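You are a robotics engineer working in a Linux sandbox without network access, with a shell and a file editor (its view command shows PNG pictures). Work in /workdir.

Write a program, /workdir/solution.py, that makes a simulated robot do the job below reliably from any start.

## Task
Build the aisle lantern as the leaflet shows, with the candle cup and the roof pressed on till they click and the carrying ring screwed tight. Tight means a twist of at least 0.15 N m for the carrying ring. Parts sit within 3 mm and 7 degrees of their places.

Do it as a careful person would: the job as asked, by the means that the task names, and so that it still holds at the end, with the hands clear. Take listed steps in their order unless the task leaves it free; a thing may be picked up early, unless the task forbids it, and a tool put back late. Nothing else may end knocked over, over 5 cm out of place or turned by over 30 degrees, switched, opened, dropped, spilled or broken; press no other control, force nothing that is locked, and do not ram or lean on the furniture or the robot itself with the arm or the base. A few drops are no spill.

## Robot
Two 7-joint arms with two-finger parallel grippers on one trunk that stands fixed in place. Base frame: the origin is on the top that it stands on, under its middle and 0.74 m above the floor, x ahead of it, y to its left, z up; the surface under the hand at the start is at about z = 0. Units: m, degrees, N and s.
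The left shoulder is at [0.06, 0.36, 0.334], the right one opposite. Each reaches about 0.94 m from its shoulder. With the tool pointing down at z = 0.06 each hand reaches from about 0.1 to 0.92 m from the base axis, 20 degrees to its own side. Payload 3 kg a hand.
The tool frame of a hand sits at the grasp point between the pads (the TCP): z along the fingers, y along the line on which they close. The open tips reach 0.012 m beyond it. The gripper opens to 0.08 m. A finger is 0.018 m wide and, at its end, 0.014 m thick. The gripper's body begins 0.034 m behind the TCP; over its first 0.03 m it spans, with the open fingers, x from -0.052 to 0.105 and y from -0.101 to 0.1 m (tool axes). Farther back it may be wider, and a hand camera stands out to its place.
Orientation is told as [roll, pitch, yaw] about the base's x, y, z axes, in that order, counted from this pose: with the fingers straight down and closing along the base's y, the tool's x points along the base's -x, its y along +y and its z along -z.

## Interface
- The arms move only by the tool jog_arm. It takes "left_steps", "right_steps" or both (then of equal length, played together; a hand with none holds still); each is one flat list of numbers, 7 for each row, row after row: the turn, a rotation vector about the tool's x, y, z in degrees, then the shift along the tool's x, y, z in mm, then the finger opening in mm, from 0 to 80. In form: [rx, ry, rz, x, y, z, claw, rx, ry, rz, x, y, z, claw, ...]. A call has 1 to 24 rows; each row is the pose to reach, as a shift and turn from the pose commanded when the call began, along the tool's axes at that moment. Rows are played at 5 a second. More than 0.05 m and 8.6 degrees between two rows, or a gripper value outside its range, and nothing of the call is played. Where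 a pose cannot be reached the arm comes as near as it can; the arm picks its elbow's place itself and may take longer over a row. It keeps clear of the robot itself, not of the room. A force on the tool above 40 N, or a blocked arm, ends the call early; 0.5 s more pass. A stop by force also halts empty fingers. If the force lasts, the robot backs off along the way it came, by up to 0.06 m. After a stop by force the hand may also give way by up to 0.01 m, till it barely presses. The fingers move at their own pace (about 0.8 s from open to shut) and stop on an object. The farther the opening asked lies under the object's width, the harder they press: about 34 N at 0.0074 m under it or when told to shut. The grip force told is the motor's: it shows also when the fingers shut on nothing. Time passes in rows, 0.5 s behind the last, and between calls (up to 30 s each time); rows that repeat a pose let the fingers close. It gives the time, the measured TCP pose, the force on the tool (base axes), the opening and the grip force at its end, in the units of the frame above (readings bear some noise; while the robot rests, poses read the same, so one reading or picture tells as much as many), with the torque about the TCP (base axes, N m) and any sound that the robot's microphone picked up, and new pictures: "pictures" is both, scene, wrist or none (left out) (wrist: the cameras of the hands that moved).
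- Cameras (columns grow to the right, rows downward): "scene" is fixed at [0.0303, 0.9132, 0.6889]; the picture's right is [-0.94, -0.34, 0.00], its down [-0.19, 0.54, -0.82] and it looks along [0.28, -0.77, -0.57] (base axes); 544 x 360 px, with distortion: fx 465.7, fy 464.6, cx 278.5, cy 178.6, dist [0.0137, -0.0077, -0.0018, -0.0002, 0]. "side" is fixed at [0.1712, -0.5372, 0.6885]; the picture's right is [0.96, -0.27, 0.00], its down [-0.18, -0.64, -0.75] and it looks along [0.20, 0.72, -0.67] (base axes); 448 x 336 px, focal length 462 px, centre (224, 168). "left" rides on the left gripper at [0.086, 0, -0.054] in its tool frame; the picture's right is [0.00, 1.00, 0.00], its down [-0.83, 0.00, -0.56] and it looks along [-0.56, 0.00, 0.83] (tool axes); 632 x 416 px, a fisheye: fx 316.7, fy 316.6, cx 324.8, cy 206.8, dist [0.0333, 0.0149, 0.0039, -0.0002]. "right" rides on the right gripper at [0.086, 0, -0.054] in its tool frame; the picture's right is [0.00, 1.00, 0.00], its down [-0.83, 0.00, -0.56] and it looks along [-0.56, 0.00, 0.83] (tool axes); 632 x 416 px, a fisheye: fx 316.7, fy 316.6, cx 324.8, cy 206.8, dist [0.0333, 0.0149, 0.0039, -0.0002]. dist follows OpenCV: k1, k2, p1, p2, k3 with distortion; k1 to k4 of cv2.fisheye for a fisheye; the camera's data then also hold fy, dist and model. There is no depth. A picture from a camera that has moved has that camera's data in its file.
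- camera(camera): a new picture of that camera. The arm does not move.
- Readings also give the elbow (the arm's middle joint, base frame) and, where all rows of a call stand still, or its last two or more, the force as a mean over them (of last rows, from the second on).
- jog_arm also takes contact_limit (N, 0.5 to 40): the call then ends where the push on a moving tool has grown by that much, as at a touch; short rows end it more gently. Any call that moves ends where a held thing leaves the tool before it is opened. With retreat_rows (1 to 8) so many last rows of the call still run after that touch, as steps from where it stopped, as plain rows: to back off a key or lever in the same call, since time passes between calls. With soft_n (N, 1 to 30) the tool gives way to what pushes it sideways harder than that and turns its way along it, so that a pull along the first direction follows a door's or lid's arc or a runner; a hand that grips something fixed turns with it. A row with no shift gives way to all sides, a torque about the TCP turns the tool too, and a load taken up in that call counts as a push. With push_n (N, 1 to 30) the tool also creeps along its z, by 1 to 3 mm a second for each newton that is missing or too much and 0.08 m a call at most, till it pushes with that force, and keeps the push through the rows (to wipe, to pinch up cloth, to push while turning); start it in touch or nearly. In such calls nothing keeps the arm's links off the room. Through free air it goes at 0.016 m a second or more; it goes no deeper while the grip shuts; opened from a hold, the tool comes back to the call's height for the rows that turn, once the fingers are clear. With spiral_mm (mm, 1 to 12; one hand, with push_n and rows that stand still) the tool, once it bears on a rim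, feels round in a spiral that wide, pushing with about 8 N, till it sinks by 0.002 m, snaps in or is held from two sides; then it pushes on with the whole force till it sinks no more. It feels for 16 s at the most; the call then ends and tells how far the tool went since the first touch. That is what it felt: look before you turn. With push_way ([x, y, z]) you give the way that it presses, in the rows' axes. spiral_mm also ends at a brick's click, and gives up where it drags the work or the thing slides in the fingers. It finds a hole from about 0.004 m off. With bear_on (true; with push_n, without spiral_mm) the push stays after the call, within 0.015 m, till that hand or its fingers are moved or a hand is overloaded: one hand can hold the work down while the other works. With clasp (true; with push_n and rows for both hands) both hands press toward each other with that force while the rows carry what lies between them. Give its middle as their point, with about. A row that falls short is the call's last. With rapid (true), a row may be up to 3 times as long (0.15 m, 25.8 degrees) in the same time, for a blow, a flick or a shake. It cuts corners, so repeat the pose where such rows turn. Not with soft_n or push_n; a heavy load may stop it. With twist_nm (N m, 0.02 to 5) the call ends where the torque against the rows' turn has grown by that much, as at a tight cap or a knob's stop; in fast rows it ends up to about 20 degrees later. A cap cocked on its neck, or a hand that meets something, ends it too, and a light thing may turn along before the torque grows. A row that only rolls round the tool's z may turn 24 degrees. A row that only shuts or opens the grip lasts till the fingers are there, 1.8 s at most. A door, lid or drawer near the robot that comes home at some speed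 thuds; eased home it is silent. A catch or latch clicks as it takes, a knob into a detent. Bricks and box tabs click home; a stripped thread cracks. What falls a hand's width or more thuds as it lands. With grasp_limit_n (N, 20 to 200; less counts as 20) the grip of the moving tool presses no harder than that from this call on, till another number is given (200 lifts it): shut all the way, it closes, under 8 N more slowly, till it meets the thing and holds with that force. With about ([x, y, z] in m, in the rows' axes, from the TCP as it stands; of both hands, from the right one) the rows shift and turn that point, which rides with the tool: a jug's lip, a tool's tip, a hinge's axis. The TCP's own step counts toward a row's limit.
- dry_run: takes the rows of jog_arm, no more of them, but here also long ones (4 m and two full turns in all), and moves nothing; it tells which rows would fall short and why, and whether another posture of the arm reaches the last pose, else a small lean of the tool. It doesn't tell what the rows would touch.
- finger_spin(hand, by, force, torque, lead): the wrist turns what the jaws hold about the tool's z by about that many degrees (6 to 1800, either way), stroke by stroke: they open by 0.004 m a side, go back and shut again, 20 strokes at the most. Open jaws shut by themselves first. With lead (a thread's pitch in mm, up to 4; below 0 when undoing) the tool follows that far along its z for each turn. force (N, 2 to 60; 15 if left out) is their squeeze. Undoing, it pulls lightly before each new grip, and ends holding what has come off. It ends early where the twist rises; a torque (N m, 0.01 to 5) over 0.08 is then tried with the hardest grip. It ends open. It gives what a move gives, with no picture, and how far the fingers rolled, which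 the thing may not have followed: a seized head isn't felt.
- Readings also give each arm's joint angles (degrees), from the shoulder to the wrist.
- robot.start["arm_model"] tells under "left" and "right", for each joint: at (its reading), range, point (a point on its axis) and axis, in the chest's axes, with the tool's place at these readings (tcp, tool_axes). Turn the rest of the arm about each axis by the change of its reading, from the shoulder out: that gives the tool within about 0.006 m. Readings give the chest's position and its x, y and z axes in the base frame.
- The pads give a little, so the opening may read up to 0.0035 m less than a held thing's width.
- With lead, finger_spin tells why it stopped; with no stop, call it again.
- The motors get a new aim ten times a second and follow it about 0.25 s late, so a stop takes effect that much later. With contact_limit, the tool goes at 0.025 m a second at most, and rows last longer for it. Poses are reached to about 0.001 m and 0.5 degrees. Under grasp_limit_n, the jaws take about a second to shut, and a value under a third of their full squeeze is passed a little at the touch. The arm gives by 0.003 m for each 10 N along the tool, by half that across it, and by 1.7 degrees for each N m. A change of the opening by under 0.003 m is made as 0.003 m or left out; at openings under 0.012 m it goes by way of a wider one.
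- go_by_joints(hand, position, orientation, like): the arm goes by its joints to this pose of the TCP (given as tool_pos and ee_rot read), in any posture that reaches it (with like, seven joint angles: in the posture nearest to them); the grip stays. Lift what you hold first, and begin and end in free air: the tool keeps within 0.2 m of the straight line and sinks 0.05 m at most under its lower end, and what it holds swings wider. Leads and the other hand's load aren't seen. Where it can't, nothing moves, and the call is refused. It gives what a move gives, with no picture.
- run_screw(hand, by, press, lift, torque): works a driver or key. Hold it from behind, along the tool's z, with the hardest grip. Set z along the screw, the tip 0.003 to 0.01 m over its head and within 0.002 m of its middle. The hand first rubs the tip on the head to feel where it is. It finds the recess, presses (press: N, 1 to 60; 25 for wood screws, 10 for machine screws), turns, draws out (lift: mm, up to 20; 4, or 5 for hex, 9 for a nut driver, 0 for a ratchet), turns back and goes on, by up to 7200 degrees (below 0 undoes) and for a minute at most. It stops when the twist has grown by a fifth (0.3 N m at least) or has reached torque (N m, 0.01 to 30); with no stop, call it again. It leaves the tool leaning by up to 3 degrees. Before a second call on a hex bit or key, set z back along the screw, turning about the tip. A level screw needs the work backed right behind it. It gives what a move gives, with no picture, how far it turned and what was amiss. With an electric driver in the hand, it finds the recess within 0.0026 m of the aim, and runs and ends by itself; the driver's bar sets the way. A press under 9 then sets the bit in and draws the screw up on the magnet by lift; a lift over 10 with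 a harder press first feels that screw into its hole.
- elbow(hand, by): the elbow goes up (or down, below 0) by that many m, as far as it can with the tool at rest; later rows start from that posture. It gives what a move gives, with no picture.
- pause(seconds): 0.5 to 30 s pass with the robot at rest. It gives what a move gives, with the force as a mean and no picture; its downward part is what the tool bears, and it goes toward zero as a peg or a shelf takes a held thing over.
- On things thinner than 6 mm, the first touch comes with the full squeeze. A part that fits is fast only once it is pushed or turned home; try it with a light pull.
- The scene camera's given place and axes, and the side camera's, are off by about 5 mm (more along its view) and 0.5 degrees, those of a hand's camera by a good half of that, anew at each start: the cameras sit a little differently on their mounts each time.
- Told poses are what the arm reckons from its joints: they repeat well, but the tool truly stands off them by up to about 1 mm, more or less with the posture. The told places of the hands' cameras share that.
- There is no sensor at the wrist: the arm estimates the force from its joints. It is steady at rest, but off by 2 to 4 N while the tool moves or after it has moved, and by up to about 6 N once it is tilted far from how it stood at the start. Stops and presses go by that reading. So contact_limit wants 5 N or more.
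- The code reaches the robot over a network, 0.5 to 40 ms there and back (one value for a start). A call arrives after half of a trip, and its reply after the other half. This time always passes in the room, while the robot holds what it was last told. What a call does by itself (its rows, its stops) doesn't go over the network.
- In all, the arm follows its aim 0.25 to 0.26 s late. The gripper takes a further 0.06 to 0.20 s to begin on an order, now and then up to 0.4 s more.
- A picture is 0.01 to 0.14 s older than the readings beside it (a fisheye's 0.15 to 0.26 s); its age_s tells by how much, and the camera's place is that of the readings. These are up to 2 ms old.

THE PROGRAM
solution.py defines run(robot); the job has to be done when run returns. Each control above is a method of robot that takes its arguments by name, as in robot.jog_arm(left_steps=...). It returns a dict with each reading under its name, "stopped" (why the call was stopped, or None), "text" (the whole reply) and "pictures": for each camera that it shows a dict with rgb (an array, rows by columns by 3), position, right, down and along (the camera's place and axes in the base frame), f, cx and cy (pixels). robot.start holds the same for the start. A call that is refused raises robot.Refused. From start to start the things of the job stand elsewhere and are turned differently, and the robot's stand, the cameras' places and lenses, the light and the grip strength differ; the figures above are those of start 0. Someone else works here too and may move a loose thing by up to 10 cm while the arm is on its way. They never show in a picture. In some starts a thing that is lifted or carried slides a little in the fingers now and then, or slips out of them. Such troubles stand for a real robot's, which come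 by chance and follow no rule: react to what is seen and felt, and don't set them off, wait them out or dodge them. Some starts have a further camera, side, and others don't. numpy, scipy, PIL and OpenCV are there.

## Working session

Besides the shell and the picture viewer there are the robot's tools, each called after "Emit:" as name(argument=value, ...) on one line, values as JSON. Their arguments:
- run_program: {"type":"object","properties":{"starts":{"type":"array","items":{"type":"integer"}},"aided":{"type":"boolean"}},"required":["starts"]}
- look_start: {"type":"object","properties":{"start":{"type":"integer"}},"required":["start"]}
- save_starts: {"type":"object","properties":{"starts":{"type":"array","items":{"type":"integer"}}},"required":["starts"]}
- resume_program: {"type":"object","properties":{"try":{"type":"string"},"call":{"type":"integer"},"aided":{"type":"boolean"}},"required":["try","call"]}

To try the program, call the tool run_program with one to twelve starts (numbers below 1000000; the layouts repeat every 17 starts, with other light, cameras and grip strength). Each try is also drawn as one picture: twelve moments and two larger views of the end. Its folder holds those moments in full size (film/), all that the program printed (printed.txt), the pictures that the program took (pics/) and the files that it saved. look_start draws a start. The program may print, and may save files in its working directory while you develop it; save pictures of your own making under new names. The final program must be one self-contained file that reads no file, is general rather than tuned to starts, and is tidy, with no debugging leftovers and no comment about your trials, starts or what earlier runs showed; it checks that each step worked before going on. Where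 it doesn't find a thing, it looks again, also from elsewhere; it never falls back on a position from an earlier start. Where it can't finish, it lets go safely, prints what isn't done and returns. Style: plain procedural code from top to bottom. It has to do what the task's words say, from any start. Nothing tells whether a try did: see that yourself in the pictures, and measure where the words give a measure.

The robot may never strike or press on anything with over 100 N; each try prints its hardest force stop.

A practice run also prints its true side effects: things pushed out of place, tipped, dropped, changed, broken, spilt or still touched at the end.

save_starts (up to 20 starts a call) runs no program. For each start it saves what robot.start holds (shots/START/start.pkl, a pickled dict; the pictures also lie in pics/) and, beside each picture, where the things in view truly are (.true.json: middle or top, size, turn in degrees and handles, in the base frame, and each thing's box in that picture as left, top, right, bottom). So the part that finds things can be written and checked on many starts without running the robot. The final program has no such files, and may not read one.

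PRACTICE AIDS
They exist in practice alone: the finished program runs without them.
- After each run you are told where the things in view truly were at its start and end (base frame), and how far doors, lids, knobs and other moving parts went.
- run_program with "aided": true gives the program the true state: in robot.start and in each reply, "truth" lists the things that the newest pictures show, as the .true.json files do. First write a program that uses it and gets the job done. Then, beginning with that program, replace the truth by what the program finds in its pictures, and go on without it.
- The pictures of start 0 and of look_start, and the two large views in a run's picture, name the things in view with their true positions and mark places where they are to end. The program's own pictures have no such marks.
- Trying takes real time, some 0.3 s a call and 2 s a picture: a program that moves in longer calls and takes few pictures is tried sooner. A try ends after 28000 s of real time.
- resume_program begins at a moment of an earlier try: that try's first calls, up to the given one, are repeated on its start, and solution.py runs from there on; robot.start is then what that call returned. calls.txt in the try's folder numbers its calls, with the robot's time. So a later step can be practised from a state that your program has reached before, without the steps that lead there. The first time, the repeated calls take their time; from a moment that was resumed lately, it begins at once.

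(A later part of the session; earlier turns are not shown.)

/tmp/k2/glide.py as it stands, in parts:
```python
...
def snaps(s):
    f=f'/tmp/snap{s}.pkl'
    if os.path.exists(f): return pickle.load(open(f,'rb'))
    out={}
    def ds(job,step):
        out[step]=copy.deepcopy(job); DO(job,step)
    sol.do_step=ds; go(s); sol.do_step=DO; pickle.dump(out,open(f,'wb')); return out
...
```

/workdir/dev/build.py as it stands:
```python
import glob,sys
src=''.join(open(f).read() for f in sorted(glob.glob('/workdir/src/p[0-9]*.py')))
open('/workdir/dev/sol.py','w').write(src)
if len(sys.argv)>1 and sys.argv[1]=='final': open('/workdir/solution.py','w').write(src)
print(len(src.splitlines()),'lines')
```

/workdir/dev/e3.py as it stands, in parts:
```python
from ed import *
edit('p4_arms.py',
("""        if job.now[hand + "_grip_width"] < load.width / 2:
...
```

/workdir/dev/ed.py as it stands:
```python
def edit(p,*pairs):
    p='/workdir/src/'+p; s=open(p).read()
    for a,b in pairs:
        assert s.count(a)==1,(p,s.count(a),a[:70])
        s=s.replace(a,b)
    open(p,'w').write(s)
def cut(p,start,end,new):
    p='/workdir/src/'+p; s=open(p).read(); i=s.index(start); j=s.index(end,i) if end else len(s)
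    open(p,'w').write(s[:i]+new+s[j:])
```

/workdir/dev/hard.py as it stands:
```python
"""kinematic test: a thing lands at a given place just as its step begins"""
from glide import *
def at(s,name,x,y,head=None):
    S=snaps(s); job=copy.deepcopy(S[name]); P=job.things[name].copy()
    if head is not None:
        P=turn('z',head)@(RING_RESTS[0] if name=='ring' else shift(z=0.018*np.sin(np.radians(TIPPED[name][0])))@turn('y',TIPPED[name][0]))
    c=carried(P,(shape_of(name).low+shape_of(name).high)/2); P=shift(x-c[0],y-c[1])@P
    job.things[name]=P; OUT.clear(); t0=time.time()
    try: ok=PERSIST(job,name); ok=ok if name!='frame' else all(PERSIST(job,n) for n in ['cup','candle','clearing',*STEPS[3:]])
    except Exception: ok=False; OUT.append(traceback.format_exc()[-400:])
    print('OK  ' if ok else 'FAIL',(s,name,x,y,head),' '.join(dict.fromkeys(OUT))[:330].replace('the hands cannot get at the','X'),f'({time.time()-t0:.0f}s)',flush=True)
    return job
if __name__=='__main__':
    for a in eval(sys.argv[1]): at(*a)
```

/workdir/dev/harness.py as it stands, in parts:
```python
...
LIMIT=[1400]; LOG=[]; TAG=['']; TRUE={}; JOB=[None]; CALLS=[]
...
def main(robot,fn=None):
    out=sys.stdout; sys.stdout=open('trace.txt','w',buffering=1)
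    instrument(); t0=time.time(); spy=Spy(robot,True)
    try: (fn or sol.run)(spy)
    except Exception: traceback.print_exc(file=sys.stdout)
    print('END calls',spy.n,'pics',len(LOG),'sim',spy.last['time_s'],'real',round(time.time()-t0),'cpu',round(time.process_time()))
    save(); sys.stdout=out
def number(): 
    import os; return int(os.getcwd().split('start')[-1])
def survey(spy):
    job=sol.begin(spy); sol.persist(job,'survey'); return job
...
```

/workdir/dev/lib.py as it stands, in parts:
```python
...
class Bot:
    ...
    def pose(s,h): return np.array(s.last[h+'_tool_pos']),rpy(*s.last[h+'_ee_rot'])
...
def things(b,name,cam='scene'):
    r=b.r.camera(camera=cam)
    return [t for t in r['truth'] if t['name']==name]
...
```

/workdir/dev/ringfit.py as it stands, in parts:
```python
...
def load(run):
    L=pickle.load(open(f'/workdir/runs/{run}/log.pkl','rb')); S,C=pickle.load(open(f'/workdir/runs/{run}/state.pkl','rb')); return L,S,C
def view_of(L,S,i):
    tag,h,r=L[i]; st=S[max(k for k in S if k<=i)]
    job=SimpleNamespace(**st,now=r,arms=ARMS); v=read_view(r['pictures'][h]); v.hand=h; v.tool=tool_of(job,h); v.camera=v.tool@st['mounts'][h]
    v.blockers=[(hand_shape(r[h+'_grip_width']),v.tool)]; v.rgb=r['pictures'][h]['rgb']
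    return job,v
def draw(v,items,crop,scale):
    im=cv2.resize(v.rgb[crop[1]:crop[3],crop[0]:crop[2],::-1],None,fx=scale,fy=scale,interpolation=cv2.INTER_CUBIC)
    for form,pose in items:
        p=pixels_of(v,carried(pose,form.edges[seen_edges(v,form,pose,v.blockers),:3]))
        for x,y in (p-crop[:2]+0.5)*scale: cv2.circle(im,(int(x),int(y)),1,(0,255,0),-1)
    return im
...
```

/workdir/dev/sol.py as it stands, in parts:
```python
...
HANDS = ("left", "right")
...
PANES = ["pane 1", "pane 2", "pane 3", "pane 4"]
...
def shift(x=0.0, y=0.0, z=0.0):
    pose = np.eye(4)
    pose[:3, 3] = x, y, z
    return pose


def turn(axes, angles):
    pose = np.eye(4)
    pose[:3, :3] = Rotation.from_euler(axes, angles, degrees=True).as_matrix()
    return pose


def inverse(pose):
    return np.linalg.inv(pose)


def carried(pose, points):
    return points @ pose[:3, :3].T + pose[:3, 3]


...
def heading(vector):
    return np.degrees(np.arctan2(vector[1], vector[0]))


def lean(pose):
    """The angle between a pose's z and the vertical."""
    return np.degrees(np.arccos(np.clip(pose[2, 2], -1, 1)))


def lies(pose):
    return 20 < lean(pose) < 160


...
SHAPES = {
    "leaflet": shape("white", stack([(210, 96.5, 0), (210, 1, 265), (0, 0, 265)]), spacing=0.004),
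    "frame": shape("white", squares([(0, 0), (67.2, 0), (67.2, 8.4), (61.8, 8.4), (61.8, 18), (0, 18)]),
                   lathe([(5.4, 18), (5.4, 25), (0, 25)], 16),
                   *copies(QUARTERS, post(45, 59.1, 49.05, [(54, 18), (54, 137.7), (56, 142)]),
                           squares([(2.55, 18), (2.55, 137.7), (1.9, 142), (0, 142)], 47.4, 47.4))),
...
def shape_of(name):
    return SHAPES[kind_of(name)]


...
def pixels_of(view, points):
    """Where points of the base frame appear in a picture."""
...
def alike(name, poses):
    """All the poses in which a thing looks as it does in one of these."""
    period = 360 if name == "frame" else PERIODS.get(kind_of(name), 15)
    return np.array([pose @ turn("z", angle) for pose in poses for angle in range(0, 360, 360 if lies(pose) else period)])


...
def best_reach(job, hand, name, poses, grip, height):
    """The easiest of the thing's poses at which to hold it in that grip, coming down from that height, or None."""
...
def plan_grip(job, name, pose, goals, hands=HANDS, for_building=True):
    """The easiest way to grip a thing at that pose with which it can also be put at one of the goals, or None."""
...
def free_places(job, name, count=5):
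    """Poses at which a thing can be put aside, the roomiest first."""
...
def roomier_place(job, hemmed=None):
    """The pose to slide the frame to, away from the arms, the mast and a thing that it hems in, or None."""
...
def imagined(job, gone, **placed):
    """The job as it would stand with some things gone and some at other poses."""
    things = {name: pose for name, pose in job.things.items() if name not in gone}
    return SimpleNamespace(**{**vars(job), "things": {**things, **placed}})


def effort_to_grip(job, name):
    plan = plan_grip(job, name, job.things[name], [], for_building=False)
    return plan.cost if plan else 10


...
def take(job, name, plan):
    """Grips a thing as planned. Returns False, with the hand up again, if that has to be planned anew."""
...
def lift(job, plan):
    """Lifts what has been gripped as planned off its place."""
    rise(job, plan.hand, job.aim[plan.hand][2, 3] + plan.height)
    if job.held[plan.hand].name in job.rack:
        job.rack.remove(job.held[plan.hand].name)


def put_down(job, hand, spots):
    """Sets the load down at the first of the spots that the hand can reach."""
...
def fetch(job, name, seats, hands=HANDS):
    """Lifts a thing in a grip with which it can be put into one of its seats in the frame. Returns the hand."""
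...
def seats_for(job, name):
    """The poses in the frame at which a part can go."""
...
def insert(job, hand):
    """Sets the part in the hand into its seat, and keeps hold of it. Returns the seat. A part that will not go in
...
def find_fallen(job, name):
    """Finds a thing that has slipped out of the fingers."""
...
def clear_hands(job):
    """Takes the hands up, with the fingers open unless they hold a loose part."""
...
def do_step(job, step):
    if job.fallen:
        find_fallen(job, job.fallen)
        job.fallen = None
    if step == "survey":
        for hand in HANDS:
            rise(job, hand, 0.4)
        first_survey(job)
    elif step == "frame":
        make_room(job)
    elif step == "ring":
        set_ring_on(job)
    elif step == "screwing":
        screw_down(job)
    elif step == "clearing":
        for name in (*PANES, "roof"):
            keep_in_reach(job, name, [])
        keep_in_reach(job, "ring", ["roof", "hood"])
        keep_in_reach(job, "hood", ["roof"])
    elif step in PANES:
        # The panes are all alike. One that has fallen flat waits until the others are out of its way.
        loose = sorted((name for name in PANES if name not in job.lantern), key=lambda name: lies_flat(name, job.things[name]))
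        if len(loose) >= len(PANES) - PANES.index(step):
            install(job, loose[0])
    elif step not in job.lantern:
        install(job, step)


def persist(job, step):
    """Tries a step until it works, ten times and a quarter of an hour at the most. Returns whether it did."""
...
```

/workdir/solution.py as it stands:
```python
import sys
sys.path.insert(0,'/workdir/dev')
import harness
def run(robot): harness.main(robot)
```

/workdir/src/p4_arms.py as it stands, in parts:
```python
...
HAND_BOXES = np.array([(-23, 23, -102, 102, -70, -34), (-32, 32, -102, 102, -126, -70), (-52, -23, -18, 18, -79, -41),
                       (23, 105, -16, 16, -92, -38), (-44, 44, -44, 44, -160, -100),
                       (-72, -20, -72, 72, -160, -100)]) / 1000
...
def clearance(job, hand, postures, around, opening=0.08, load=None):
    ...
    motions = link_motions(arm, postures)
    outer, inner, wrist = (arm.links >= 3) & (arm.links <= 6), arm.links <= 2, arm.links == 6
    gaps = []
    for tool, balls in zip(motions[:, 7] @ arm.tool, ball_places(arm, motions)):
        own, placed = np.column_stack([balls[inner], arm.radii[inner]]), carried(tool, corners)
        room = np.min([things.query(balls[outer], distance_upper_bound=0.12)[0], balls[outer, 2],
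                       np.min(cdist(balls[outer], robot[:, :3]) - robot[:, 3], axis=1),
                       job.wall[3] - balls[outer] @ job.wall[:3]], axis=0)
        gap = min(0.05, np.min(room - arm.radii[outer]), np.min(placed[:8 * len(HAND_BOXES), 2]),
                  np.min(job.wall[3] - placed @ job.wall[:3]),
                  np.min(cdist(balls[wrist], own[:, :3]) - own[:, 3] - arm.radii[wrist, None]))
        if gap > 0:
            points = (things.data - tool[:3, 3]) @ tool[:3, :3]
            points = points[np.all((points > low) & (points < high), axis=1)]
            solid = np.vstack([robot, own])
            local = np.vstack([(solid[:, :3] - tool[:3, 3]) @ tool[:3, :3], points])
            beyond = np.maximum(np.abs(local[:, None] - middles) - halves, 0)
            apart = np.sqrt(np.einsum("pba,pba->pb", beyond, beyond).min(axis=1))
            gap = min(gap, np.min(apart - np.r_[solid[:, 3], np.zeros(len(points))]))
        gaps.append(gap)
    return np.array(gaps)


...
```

```bash
cd /workdir/dev; export OMP_NUM_THREADS=1; cat > e_tmp.py <<'E'
from ed import *
cut('p4_arms.py','''        gap = min(0.05, np.min(room''','''    return np.array(gaps)''','''        points, solid = (things.data - tool[:3, 3]) @ tool[:3, :3], np.vstack([robot, own])
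        points = points[np.all((points > low) & (points < high), axis=1)]
        local = np.vstack([(solid[:, :3] - tool[:3, 3]) @ tool[:3, :3], points])
        beyond = np.maximum(np.abs(local[:, None] - middles) - halves, 0)
        apart = np.sqrt(np.einsum("pba,pba->pb", beyond, beyond).min(axis=1)) - np.r_[solid[:, 3], np.zeros(len(points))]
        gaps.append(min(0.05, apart.min(), np.min(room - arm.radii[outer]), np.min(placed[:8 * len(HAND_BOXES), 2]),
                        np.min(job.wall[3] - placed @ job.wall[:3]),
                        np.min(cdist(balls[wrist], own[:, :3]) - own[:, 3] - arm.radii[wrist, None])))
''')
E
python3 e_tmp.py; python3 build.py; rm -f /tmp/snap*.pkl; sed -n '/^def clearance/,/^# ---/p' ../src/p4_arms.py | tail -22
(python3 hard.py "[c for c in pickle.load(open('/tmp/cases.pkl','rb')) if c[0] in (2,6,10,14)]" > /tmp/a.txt 2>&1 & python3 hard.py "[c for c in pickle.load(open('/tmp/cases.pkl','rb')) if c[0] in (4,8,12,16)]" > /tmp/b.txt 2>&1 &) ; sleep 570; cat /tmp/a.txt /tmp/b.txt | cut -c1-200 | grep -v "^OK.*([0-9]s)\|^OK.*([12][0-9]s)"; cat /tmp/a.txt /tmp/b.txt | wc -l
```

```text
2131 lines
    corners = (middles[:, None] + halves[:, None] * list(itertools.product((-1, 1), repeat=3))).reshape(-1, 3)
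    low, high = corners.min(axis=0) - 0.05, corners.max(axis=0) + 0.05
    motions = link_motions(arm, postures)
    outer, inner, wrist = (arm.links >= 3) & (arm.links <= 6), arm.links <= 2, arm.links == 6
    gaps = []
    for tool, balls in zip(motions[:, 7] @ arm.tool, ball_places(arm, motions)):
        own, placed = np.column_stack([balls[inner], arm.radii[inner]]), carried(tool, corners)
        room = np.min([things.query(balls[outer], distance_upper_bound=0.12)[0], balls[outer, 2],
                       np.min(cdist(balls[outer], robot[:, :3]) - robot[:, 3], axis=1),
                       job.wall[3] - balls[outer] @ job.wall[:3]], axis=0)
        points, solid = (things.data - tool[:3, 3]) @ tool[:3, :3], np.vstack([robot, own])
        points = points[np.all((points > low) & (points < high), axis=1)]
        local = np.vstack([(solid[:, :3] - tool[:3, 3]) @ tool[:3, :3], points])
        beyond = np.maximum(np.abs(local[:, None] - middles) - halves, 0)
        apart = np.sqrt(np.einsum("pba,pba->pb", beyond, beyond).min(axis=1)) - np.r_[solid[:, 3], np.zeros(len(points))]
        gaps.append(min(0.05, apart.min(), np.min(room - arm.radii[outer]), np.min(placed[:8 * len(HAND_BOXES), 2]),
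                        np.min(job.wall[3] - placed @ job.wall[:3]),
                        np.min(cdist(balls[wrist], own[:, :3]) - own[:, 3] - arm.radii[wrist, None])))
    return np.array(gaps)


# ---------------------------------------------------------------- moving
2  cu:r0.5/-0 ca:r1.5/-0 fr:l0.1/-0 pa:l0.9/-0 pa:l0.9/-0 pa:l0.9/-0 pa:l0.2/-0 ro:r0.3/-0 ho:l1.7/30 ri:r2.3/-18 > ri:r0.1/-0 (27s)
OK   (2, 'hood', 0.005, -0.143, None) | hood: X hood ho:r4.1/30 | hood: no clear way for the right arm (45s)
FAIL (2, 'hood', 0.037, -0.18, None) | hood: X hood | hood: no clear way for the right arm (70s)
OK   (2, 'ring', 0.024, 0.211, None) | ring: X ring | ring: no clear way for the left arm ri:l4.8/52 > ri:r0.1/-0 (86s)
FAIL (2, 'ring', 0.007, 0.169, None) | ring: X ring | ring: no clear way for the left arm (55s)
OK   (2, 'ring', -0.006, 0.099, None) | ring: X ring ri:l6.9/-18 > ri:r0.1/-0 (41s)
6  fr:r0.2/-0 cu:r0.7/-0 ca:l2.5/52 > ca:r0.7/-0 pa:r0.9/-0 pa:r1.0/-0 pa:r1.7/15 pa:l3.0/30 ro:l0.6/15 > ro:r0.8/-0 ho:r1.2/15 ri:l2.2/30 > ri:l0.0/-0 (32s)
OK   (6, 'frame', 0.198, 0.198, None) fr:r1.0/-0 fr:r0.1/-0 cu:r0.7/-0 ca:l2.5/52 > ca:r0.7/-0 pa:r0.9/-0 pa:r1.0/-0 pa:r1.7/15 pa:l3.0/30 ro:l0.6/15 ro:r0.9/-0 ho:r1.2/15 ri:l2.2/30 ri:l0.0/-0 (33s)
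OK   (6, 'frame', 0.076, 0.145, None) fr:r1.6/20 cu:r0.8/-0 ca:l2.5/52 > ca:r0.7/-0 pa:r0.9/-0 pa:r1.0/-0 pa:r1.8/15 pa:l3.0/30 ro:l0.6/15 ro:r1.1/-0 ho:r1.2/15 ri:l2.2/30 ri:l0.0/-0 (34s)
4  fr:l-0.1/-0 cu:r3.2/42 > cu:r0.6/-0 ca:r1.2/-0 pa:r0.9/-0 pa:r0.9/-0 pa:r0.9/-0 pa:r0.2/-0 ro:r0.0/-0 ho:l0.3/-0 ri:l2.6/-18 > ri:l0.1/-0 (33s)
OK   (4, 'cup', -0.022, 0.204, None) | cup: no clear way for the left arm cu:r3.8/52 | cup: no clear way for the right arm > cu:r0.6/-0 (101s)
OK   (4, 'cup', 0.02, 0.16, None) | cup: no clear way for the left arm cu:r5.8/62 > cu:l1.2/-0 (132s)
OK   (4, 'cup', 0.083, 0.211, 243) fr:l-0.1/-0 cu:r7.0/60 > cu:r0.9/-14 cu:l0.6/-0 (31s)
OK   (4, 'cup', 0.071, 0.206, 239) cu:l6.0/52 > cu:l1.4/42 cu:r0.6/-0 (44s)
OK   (4, 'cup', -0.009, 0.225, 15) cu:l4.3/60 | cup: no clear way for the left arm > cu:l0.8/-18 cu:r1.4/42 cu:r0.6/-0 (73s)
OK   (4, 'cup', 0.061, 0.226, 187) cu:l7.1/52 > cu:r4.0/-14 cu:l1.1/-0 (39s)
8  cu:r1.1/-0 ca:r0.7/-0 pa:r0.9/-0 pa:r0.9/-0 pa:r0.9/-0 pa:r0.3/-0 ro:r0.0/-0 ho:l0.4/-0 ri:r1.1/-18 > ri:r0.1/-0 (12s)
12  cu:r1.6/-18 > cu:r0.5/-0 ca:r1.0/-0 pa:r0.9/-0 pa:r0.9/-0 pa:l1.0/-0 pa:r1.1/15 ro:r0.1/-0 ho:l1.4/-0 ri:r1.0/15 > ri:r0.0/-0 (21s)
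40
```

```bash
sleep 500; cat /tmp/a.txt /tmp/b.txt | cut -c1-220 | grep "FAIL\|Error"; cat /tmp/a.txt /tmp/b.txt | wc -l; pgrep -f hard.py | wc -l
```

```text
FAIL (2, 'hood', 0.037, -0.18, None) | hood: X hood | hood: no clear way for the right arm (70s)
FAIL (2, 'ring', 0.007, 0.169, None) | ring: X ring | ring: no clear way for the left arm (55s)
FAIL (14, 'ring', 0.119, 0.023, None) | ring: X ring (57s)
85
0
```

```bash
cd /workdir/dev; export OMP_NUM_THREADS=1; grep "(14,\|^14" /tmp/a.txt | cut -c1-200; cat > t_tmp.py <<'E'
from hard import *
job=copy.deepcopy(snaps(14)['ring']); P=job.things['ring']; c=carried(P,(shape_of('ring').low+shape_of('ring').high)/2); job.things['ring']=shift(0.119-c[0],0.023-c[1])@P
print({k:np.round(v[:2,3],2).tolist() for k,v in job.things.items() if 'pane' not in k}, heading(P[:3,2]))
job.cramped=True
print(effort_to_grip(job,'ring'), effort_to_grip(imagined(job,job.lantern),'ring'), effort_to_grip(imagined(job,['block']),'ring'),roomier_place(job,'ring'))
E
python3 t_tmp.py
```

```text
14  cu:r1.0/-0 ca:r0.7/-0 pa:r0.9/-0 pa:r0.9/-0 pa:l1.1/-0 pa:l2.0/15 ro:l0.4/-0 ho:r0.4/-0 ri:r2.7/-18 > ri:r0.1/-0 (14s)
OK   (14, 'ring', 0.083, 0.134, None) ri:r3.5/-18 > ri:r0.1/-0 (6s)
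OK   (14, 'ring', 0.077, 0.106, None) ri:r4.3/-30 > ri:r0.1/-0 (8s)
FAIL (14, 'ring', 0.119, 0.023, None) | ring: X ring (57s)
OK   (14, 'ring', 0.127, 0.102, 190) ri:r2.3/-18 > ri:r0.1/-0 (4s)
{'leaflet': [0.7, 0.1], 'frame': [0.35, 0.17], 'candle': [0.35, 0.17], 'hood': [0.35, 0.17], 'cup': [0.35, 0.17], 'roof': [0.35, 0.17], 'ring': [0.1, 0.03], 'block': [0.19, -0.03]} -27.000000000000007
10 10 2.5331552183085515 None
```

```bash
cd /workdir/dev; cat > x_zone.py <<'E'
import sys; sys.path.insert(0,'/workdir/dev')
import harness,sol,numpy as np
from sol import *
def stow(job,name,places):
    job.cramped=True; pose=job.things[name]
    rest=turn('z',-heading(pose[:3,2]))@shift(*-pose[:2,3])@pose if lies(pose) else np.eye(4)
    keep=sol.LIFT; sol.LIFT=0.07
    spots=[shift(*p)@turn('z',a)@rest for p in places for a in (range(0,360,60) if lies(pose) else [0])]
    job.cramped=False
    try:
        for spot in spots:
            job.cramped=True; sol.LIFT=0.14
            plan=sol.plan_grip(imagined(job,[],**{name:spot}),name,spot,[pose],for_building=False)
            if not plan: continue
            grip=inverse(plan.pose)@plan.tool
            first=sol.best_reach(job,plan.hand,name,alike(name,[pose]),grip,0.14); first.for_building=False
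            if sol.take(job,name,first):
                sol.lift(job,first); sol.LIFT=0.07; sol.put_down(job,first.hand,[spot]); print('STOWED',name,np.round(spot[:2,3],2)); break
    except Trouble as t: print('stow failed',t)
    finally: sol.LIFT=keep; job.cramped=False
def exp(spy):
    harness.LIMIT[0]=1300
    job=harness.survey(spy); n=harness.number()
    if n>100:
        for step in ['frame','cup','candle']+(['clearing',*PANES] if n==125 else []): print(step,sol.persist(job,step))
        return
    sol.persist(job,'frame')
    todo={1:[('hood',[(0.04,-0.11),(0.06,-0.14),(0.08,-0.14)]),('candle',[(0.02,0.16),(0.05,0.18)])],7:[('ring',[(0.03,0.19),(0.05,0.12)]),('cup',[(0.03,-0.17),(0.05,-0.18)])]}[n]
    do=sol.do_step
    def step(job,name):
        if job.fallen: sol.find_fallen(job,job.fallen); job.fallen=None
        hand=sol.fetch(job,name,[] if name=='ring' else seats_for(job,name)); sol.put_down(job,hand,free_places(job,name))
    sol.do_step=step
    for name,places in todo:
        stow(job,name,places); sol.clear_hands(job); job.failed={h:[] for h in HANDS}
        print(name,sol.persist(job,name))
def run(robot): harness.main(robot,exp)
E
cp x_zone.py ../solution.py
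```

```text
(no output)
```

Emit:
run_program(starts=[123,140,142,125,1,7])

```text
start 123: the program ran to its end; ended at 260 s after 148 calls; force stops 0; side effects: none; picture: runs/043_start123/film.png
truly, at the start (base frame, m): lantern frame middle [0.252, 0.076, 0.072], turned 101.0 degrees; votive candle middle [0.263, 0.314, 0.026], turned 6.0 degrees; lantern pane middle [0.528, -0.089, 0.07], turned -25.0 degrees; lantern pane middle [0.51, -0.13, 0.07], turned -25.0 degrees; lantern pane middle [0.488, -0.177, 0.07], turned -25.0 degrees; lantern pane middle [0.47, -0.217, 0.07], turned -25.0 degrees; chimney hood middle [0.286, -0.259, 0.006], turned -171.0 degrees; candle cup middle [0.067, 0.183, 0.024], turned 109.0 degrees; lantern roof middle [0.391, 0.288, 0.046], turned -136.0 degrees; carrying ring middle [0.281, -0.067, 0.01], turned -116.0 degrees; leaflet middle [0.633, 0.272, 0.133], turned -93.0 degrees; pane block middle [0.499, -0.153, 0.016], turned -115.0 degrees
truly, at the end (base frame, m): lantern frame middle [0.252, 0.076, 0.072], turned 101.0 degrees; votive candle middle [0.252, 0.075, 0.077], turned 2.0 degrees; lantern pane middle [0.528, -0.089, 0.07], turned -25.0 degrees; lantern pane middle [0.51, -0.13, 0.07], turned -25.0 degrees; lantern pane middle [0.488, -0.177, 0.07], turned -25.0 degrees; lantern pane middle [0.47, -0.217, 0.07], turned -25.0 degrees; chimney hood middle [0.286, -0.259, 0.006], turned -171.0 degrees; candle cup middle [0.252, 0.076, 0.042], turned -74.0 degrees; lantern roof middle [0.391, 0.288, 0.046], turned -136.0 degrees; carrying ring middle [0.281, -0.067, 0.01], turned -116.0 degrees; pane block middle [0.499, -0.153, 0.016], turned -115.0 degrees; leaflet middle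 [0.633, 0.272, 0.133], turned -93.0 degrees

start 140: the program ran to its end; ended at 215 s after 122 calls; force stops 0; side effects: none; picture: runs/043_start140/film.png
truly, at the start (base frame, m): lantern frame middle [0.252, 0.076, 0.072], turned 101.0 degrees; votive candle middle [0.263, 0.314, 0.026], turned 6.0 degrees; lantern pane middle [0.528, -0.089, 0.07], turned -25.0 degrees; lantern pane middle [0.51, -0.13, 0.07], turned -25.0 degrees; lantern pane middle [0.488, -0.177, 0.07], turned -25.0 degrees; lantern pane middle [0.47, -0.217, 0.07], turned -25.0 degrees; chimney hood middle [0.286, -0.259, 0.006], turned -171.0 degrees; candle cup middle [0.067, 0.183, 0.024], turned 109.0 degrees; lantern roof middle [0.391, 0.288, 0.046], turned -136.0 degrees; carrying ring middle [0.281, -0.067, 0.01], turned -116.0 degrees; leaflet middle [0.633, 0.272, 0.133], turned -93.0 degrees; pane block middle [0.499, -0.153, 0.016], turned -115.0 degrees
truly, at the end (base frame, m): lantern frame middle [0.335, 0.05, 0.072], turned 102.0 degrees; votive candle middle [0.336, 0.05, 0.077], turned 3.0 degrees; lantern pane middle [0.528, -0.089, 0.07], turned -25.0 degrees; lantern pane middle [0.51, -0.13, 0.07], turned -25.0 degrees; lantern pane middle [0.488, -0.177, 0.07], turned -25.0 degrees; lantern pane middle [0.47, -0.217, 0.07], turned -25.0 degrees; chimney hood middle [0.286, -0.259, 0.006], turned -171.0 degrees; candle cup middle [0.335, 0.05, 0.042], turned 117.0 degrees; lantern roof middle [0.391, 0.288, 0.046], turned -136.0 degrees; carrying ring middle [0.281, -0.067, 0.01], turned -116.0 degrees; pane block middle [0.499, -0.153, 0.016], turned -115.0 degrees; leaflet middle [0.633, 0.272, 0.133], turned -93.0 degrees

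start 142: the program ran to its end; ended at 219 s after 126 calls; force stops 0; side effects: none; picture: runs/043_start142/film.png
truly, at the start (base frame, m): lantern frame middle [0.139, 0.192, 0.072], turned -82.0 degrees; votive candle middle [0.162, 0.487, 0.026], turned -156.0 degrees; lantern pane middle [0.318, 0.088, 0.07], turned -2.0 degrees; lantern pane middle [0.316, 0.044, 0.07], turned -2.0 degrees; lantern pane middle [0.314, -0.007, 0.07], turned -2.0 degrees; lantern pane middle [0.313, -0.052, 0.07], turned -2.0 degrees; chimney hood middle [0.325, 0.181, 0.006], turned -46.0 degrees; candle cup middle [0.459, 0.058, 0.024], turned -173.0 degrees; lantern roof middle [0.378, 0.49, 0.046], turned -133.0 degrees; carrying ring middle [0.093, -0.1, 0.01], turned 137.0 degrees; leaflet middle [0.597, 0.477, 0.133], turned -93.0 degrees; pane block middle [0.315, 0.018, 0.016], turned -92.0 degrees
truly, at the end (base frame, m): lantern frame middle [0.181, 0.139, 0.072], turned -83.0 degrees; votive candle middle [0.181, 0.139, 0.077], turned 135.0 degrees; lantern pane middle [0.318, 0.088, 0.07], turned -2.0 degrees; lantern pane middle [0.316, 0.044, 0.07], turned -2.0 degrees; lantern pane middle [0.314, -0.007, 0.07], turned -2.0 degrees; lantern pane middle [0.313, -0.052, 0.07], turned -2.0 degrees; chimney hood middle [0.325, 0.181, 0.006], turned -46.0 degrees; candle cup middle [0.181, 0.139, 0.042], turned -166.0 degrees; lantern roof middle [0.378, 0.49, 0.046], turned -133.0 degrees; carrying ring middle [0.093, -0.1, 0.01], turned 137.0 degrees; pane block middle [0.315, 0.018, 0.016], turned -92.0 degrees

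start 125: the program ran to its end; ended at 389 s after 222 calls; force stops 0; side effects: none; picture: runs/043_start125/film.png
truly, at the start (base frame, m): lantern frame middle [0.139, 0.192, 0.072], turned -82.0 degrees; votive candle middle [0.162, 0.487, 0.026], turned -156.0 degrees; lantern pane middle [0.318, 0.088, 0.07], turned -2.0 degrees; lantern pane middle [0.316, 0.044, 0.07], turned -2.0 degrees; lantern pane middle [0.314, -0.007, 0.07], turned -2.0 degrees; lantern pane middle [0.313, -0.052, 0.07], turned -2.0 degrees; chimney hood middle [0.325, 0.181, 0.006], turned -46.0 degrees; candle cup middle [0.459, 0.058, 0.024], turned -173.0 degrees; lantern roof middle [0.378, 0.49, 0.046], turned -133.0 degrees; carrying ring middle [0.093, -0.1, 0.01], turned 137.0 degrees; leaflet middle [0.597, 0.477, 0.133], turned -93.0 degrees; pane block middle [0.315, 0.018, 0.016], turned -92.0 degrees
truly, at the end (base frame, m): lantern frame middle [0.178, 0.138, 0.072], turned -82.0 degrees; votive candle middle [0.179, 0.138, 0.077], turned 122.0 degrees; lantern pane middle [0.127, 0.132, 0.08], turned -82.0 degrees; lantern pane middle [0.17, 0.19, 0.08], turned 8.0 degrees; lantern pane middle [0.184, 0.087, 0.08], turned 8.0 degrees; lantern pane middle [0.229, 0.145, 0.08], turned -82.0 degrees; chimney hood middle [0.325, 0.181, 0.006], turned -46.0 degrees; candle cup middle [0.178, 0.138, 0.042], turned -166.0 degrees; lantern roof middle [0.378, 0.49, 0.046], turned -133.0 degrees; carrying ring middle [0.093, -0.1, 0.01], turned 137.0 degrees; pane block middle [0.315, 0.018, 0.016], turned -92.0 degrees

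start 1: the program ran to its end; ended at 357 s after 166 calls; force stops 0; side effects: none; picture: runs/043_start1/film.png
truly, at the start (base frame, m): lantern frame middle [0.324, 0.023, 0.072], turned 5.0 degrees; votive candle middle [0.218, 0.204, 0.026], turned 6.0 degrees; lantern pane middle [0.38, -0.096, 0.07], turned 5.0 degrees; lantern pane middle [0.384, -0.14, 0.07], turned 5.0 degrees; lantern pane middle [0.388, -0.191, 0.07], turned 5.0 degrees; lantern pane middle [0.392, -0.236, 0.07], turned 5.0 degrees; chimney hood middle [0.19, -0.112, 0.006], turned 166.0 degrees; candle cup middle [0.393, 0.176, 0.024], turned 132.0 degrees; lantern roof middle [0.356, 0.386, 0.046], turned 158.0 degrees; carrying ring middle [0.49, -0.063, 0.01], turned 41.0 degrees; leaflet middle [0.618, 0.239, 0.133], turned -97.0 degrees; pane block middle [0.386, -0.166, 0.016], turned -85.0 degrees
truly, at the end (base frame, m): lantern frame middle [0.324, 0.023, 0.072], turned 5.0 degrees; votive candle middle [0.261, 0.208, 0.026], turned 6.0 degrees; lantern pane middle [0.38, -0.096, 0.07], turned 5.0 degrees; lantern pane middle [0.384, -0.14, 0.07], turned 5.0 degrees; lantern pane middle [0.388, -0.191, 0.07], turned 5.0 degrees; lantern pane middle [0.392, -0.236, 0.07], turned 5.0 degrees; chimney hood middle [0.201, -0.15, 0.006], turned 167.0 degrees; candle cup middle [0.393, 0.176, 0.024], turned 132.0 degrees; lantern roof middle [0.356, 0.386, 0.046], turned 158.0 degrees; carrying ring middle [0.49, -0.063, 0.01], turned 41.0 degrees; leaflet middle [0.618, 0.239, 0.133], turned -97.0 degrees; pane block middle [0.386, -0.166, 0.016], turned -85.0 degrees

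start 7: the program ran to its end; ended at 314 s after 150 calls; force stops 0; side effects: lantern cup is still touched; lantern ring is still touched; picture: runs/043_start7/film.png
truly, at the start (base frame, m): lantern frame middle [0.412, 0.17, 0.072], turned 90.0 degrees; votive candle middle [0.406, 0.391, 0.026], turned -103.0 degrees; lantern pane middle [0.378, -0.005, 0.07], turned 4.0 degrees; lantern pane middle [0.381, -0.05, 0.07], turned 4.0 degrees; lantern pane middle [0.384, -0.101, 0.07], turned 4.0 degrees; lantern pane middle [0.387, -0.145, 0.07], turned 4.0 degrees; chimney hood middle [0.466, -0.244, 0.006], turned 63.0 degrees; candle cup middle [0.226, 0.107, 0.024], turned 136.0 degrees; lantern roof middle [0.267, 0.324, 0.046], turned -93.0 degrees; carrying ring middle [0.497, -0.023, 0.01], turned 74.0 degrees; leaflet middle [0.609, 0.511, 0.133], turned -78.0 degrees; pane block middle [0.383, -0.075, 0.016], turned -86.0 degrees
truly, at the end (base frame, m): lantern frame middle [0.412, 0.17, 0.072], turned 90.0 degrees; votive candle middle [0.406, 0.391, 0.026], turned -103.0 degrees; lantern pane middle [0.378, -0.005, 0.07], turned 4.0 degrees; lantern pane middle [0.381, -0.05, 0.07], turned 4.0 degrees; lantern pane middle [0.384, -0.101, 0.07], turned 4.0 degrees; lantern pane middle [0.387, -0.145, 0.07], turned 4.0 degrees; chimney hood middle [0.466, -0.244, 0.006], turned 63.0 degrees; candle cup middle [0.226, 0.106, 0.296], turned 136.0 degrees; lantern roof middle [0.267, 0.324, 0.046], turned -93.0 degrees; carrying ring middle [0.163, 0.16, 0.834], turned 19.0 degrees; pane block middle [0.383, -0.075, 0.016], turned -86.0 degrees
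```

```bash
cd /workdir/runs; for s in 123 140 142 1 7; do echo "== $s"; grep -v "moved [0-9]\.\|snap\|pushed" 043_start$s/trace.txt | cut -c1-150 | uniq -c | sed 's/^ *//' | head -36; done;  grep "pane 4" 043_start125/trace.txt | head; grep -c "lower False" 043_start125/trace.txt
```

```text
== 123
1 frame True
1 take cup right cost 4.6 lean 30 -> True 0.044 t 94.5
1   [refused] go_by_joints right [  40.   12.   40.  120.   79.    7. -189.] [0.24 0.27 0.32] from [  30.   41.   70.  115.  131.  -29. -175.]
1   [refused] go_by_joints right [  40.   12.   40.  120.   79.    7. -189.] [0.24 0.27 0.32] from [  37.   25.   52.  118.  104.   -9. -180.]
1   [posture off] right [  44.   -3.   25.  123.   53.   26. -197.] [-11.  -0.  10.  -0.   1.   1.  -1.]
1 put down
1 take cup right cost 0.6 lean 0 -> True 0.0448 t 140.3
1   [71 t141 cup] ['stopped in row 4 (right hand): the held thing left the tool; the commanded pose is now the']
1 cup: the cup slipped out of the fingers
1 found again cup
1 take cup right cost 0.5 lean 0 -> True 0.0448 t 180.5
1  lower True 0.0024 False
1 cup True
1 take candle right cost 1.3 lean 0 -> True 0.0352 t 230.2
1  lower True 0.0011 False
1 candle True
1 END calls 146 pics 28 sim 260.0 real 363 cpu 40
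== 140
1 frame True
1 take frame right cost -0.1 lean 0 -> True 0.014 t 81.4
1 slid frame
1 take cup right cost 2.8 lean 42 -> True 0.0441 t 113.3
1 put down
1 take cup right cost 0.6 lean 0 -> True 0.0437 t 149.2
1  lower True 0.0007 False
1 cup True
1 take candle right cost 1.3 lean 0 -> True 0.0352 t 192.9
1  lower True 0.0006 False
1 candle True
1 END calls 122 pics 25 sim 215.3 real 341 cpu 35
== 142
1 take frame right cost 0.2 lean 0 -> True 0.014 t 74.5
1 slid frame
1 frame True
1 take cup right cost 0.7 lean 0 -> True 0.0446 t 102.4
1  lower True 0.0012 False
1 cup True
1 take candle left cost 2.5 lean 52 -> True 0.0353 t 154.1
1 put down
1 take candle right cost 0.7 lean 0 -> True 0.0354 t 197.7
1  lower True -0.0002 False
1 candle True
1 END calls 126 pics 25 sim 218.8 real 317 cpu 25
== 1
1   [posture off] left [ 43.   3.   1.  80.   1. 112.  44.] [-16.   0.  16.  -0.  -1.  -0.   1.]
1 take hood left cost 0.1 lean 30 -> True 0.053 t 87.4
1 put down
1 STOWED hood [ 0.04 -0.11]
1 take hood left cost 1.7 lean 30 -> True 0.053 t 122.6
1 put down
1 hood True
1 take candle right cost 0.3 lean 52 -> True 0.0352 t 164.7
1 put down
1 STOWED candle [0.02 0.16]
1 take candle left cost 6.0 lean 52 -> True 0.0352 t 242.9
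2 candle: no clear way for the left arm
1   [posture off] left [-28.  85. 152. 150. -57. 164. -40.] [-10.  -5.   2.   2.  -3.  -9. -10.]
1 put down
1 take candle right cost 0.3 lean 0 -> True 0.0354 t 341.8
1 put down
1 candle True
1 END calls 166 pics 30 sim 356.7 real 502 cpu 100
== 7
1 take ring left cost 1.0 lean 52 -> True 0.0305 t 90.3
1   [posture off] left [121.   0.   1. 167. -24.  62.  -7.] [-15.  -0.  15.   0.   0.  -0.   0.]
1 put down
1 STOWED ring [0.03 0.19]
1   [69 t175 take ring] ["left hand out of reach, approached as far as the arm can: row 3 (row 3: the arm would meet the robot's body; short by 0.033 m 
1 take ring left cost 4.4 lean 52 -> False 0.0679 t 176.8
1 take ring left cost 5.2 lean 52 -> True 0.029 t 224.2
10 ring: no place to put the ring down
1 ring False
1 take cup right cost 0.4 lean 52 -> True 0.0446 t 288.4
1 stow failed no place to put the cup down
10 cup: no place to put the ring down
1 cup False
1 END calls 150 pics 38 sim 314.4 real 555 cpu 166
take pane 4 left cost 3.0 lean 30 -> True 0.0027 t 363.0
  #42 look l frame moved 0.4  | pane 4 
  #43 look l frame moved 0.2  | pane 4 
  #44 look l frame moved 0.2  | pane 4 
pane 4 True
0
```

```bash
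cd /workdir/dev; export OMP_NUM_THREADS=1; cat > t_tmp.py <<'E'
from ringfit import *
L,S,C=load('043_start7')
ims=[]
for i in sorted(S):
    if 'ring' in S[i]['held'].get('left',SimpleNamespace(name='')).name and i<22:
        job,v=view_of(L,S,i); l=job.held['left']; P=job.things['ring']; T=P@inverse(l.in_tool)
        print(i,L[i][0],np.round(T[:3,3],4),round(180-lean(T),1),np.round(T[2,1],3),job.cramped)
        pose=v.tool@l.in_tool; c=pixels_of(v,carried(pose,np.array([0,0,0.022]))).astype(int); crop=np.r_[c-[70,70],c+[70,70]]
        if len(ims)<4: ims.append(draw(v,[(SHAPES['ring'],pose)],crop,2.4))
cv2.imwrite('/workdir/view/s.png',np.hstack(ims))
E
python3 t_tmp.py | head
```

```text
10 put ring [ 0.4785 -0.0181  0.0238] 50.1 -0.003 True
11 put ring [ 0.4779 -0.0183  0.0222] 47.6 -0.005 True
15 put ring [0.0223 0.1934 0.0303] 60.7 -0.001 False
16 put ring [0.0215 0.193  0.0296] 60.1 -0.001 False
17 put ring [0.0217 0.1931 0.029 ] 59.0 0.001 False
18 put ring [0.0215 0.193  0.0285] 59.9 0.001 False
19 put ring [0.0215 0.193  0.0281] 60.1 0.001 False
20 put ring [0.0217 0.1931 0.0281] 59.3 0.002 False
21 put ring [0.0216 0.193  0.0279] 60.0 0.003 FalseTraceback (most recent call last):
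  File "/workdir/dev/t_tmp.py", line 10, in <module>
    cv2.imwrite('/workdir/view/s.png',np.hstack(ims))
                                      ~~~~~~~~~^^^^^
    return _nx.concatenate(arrs, 1, dtype=dtype, casting=casting)
           ~~~~~~~~~~~~~~~^^^^^^^^^^^^^^^^^^^^^^^^^^^^^^^^^^^^^^^
ValueError: all the input array dimensions except for the concatenation axis must match exactly, but along dimension 0, the array at index 0 has size 307 and the array at index 1 has size 305
```

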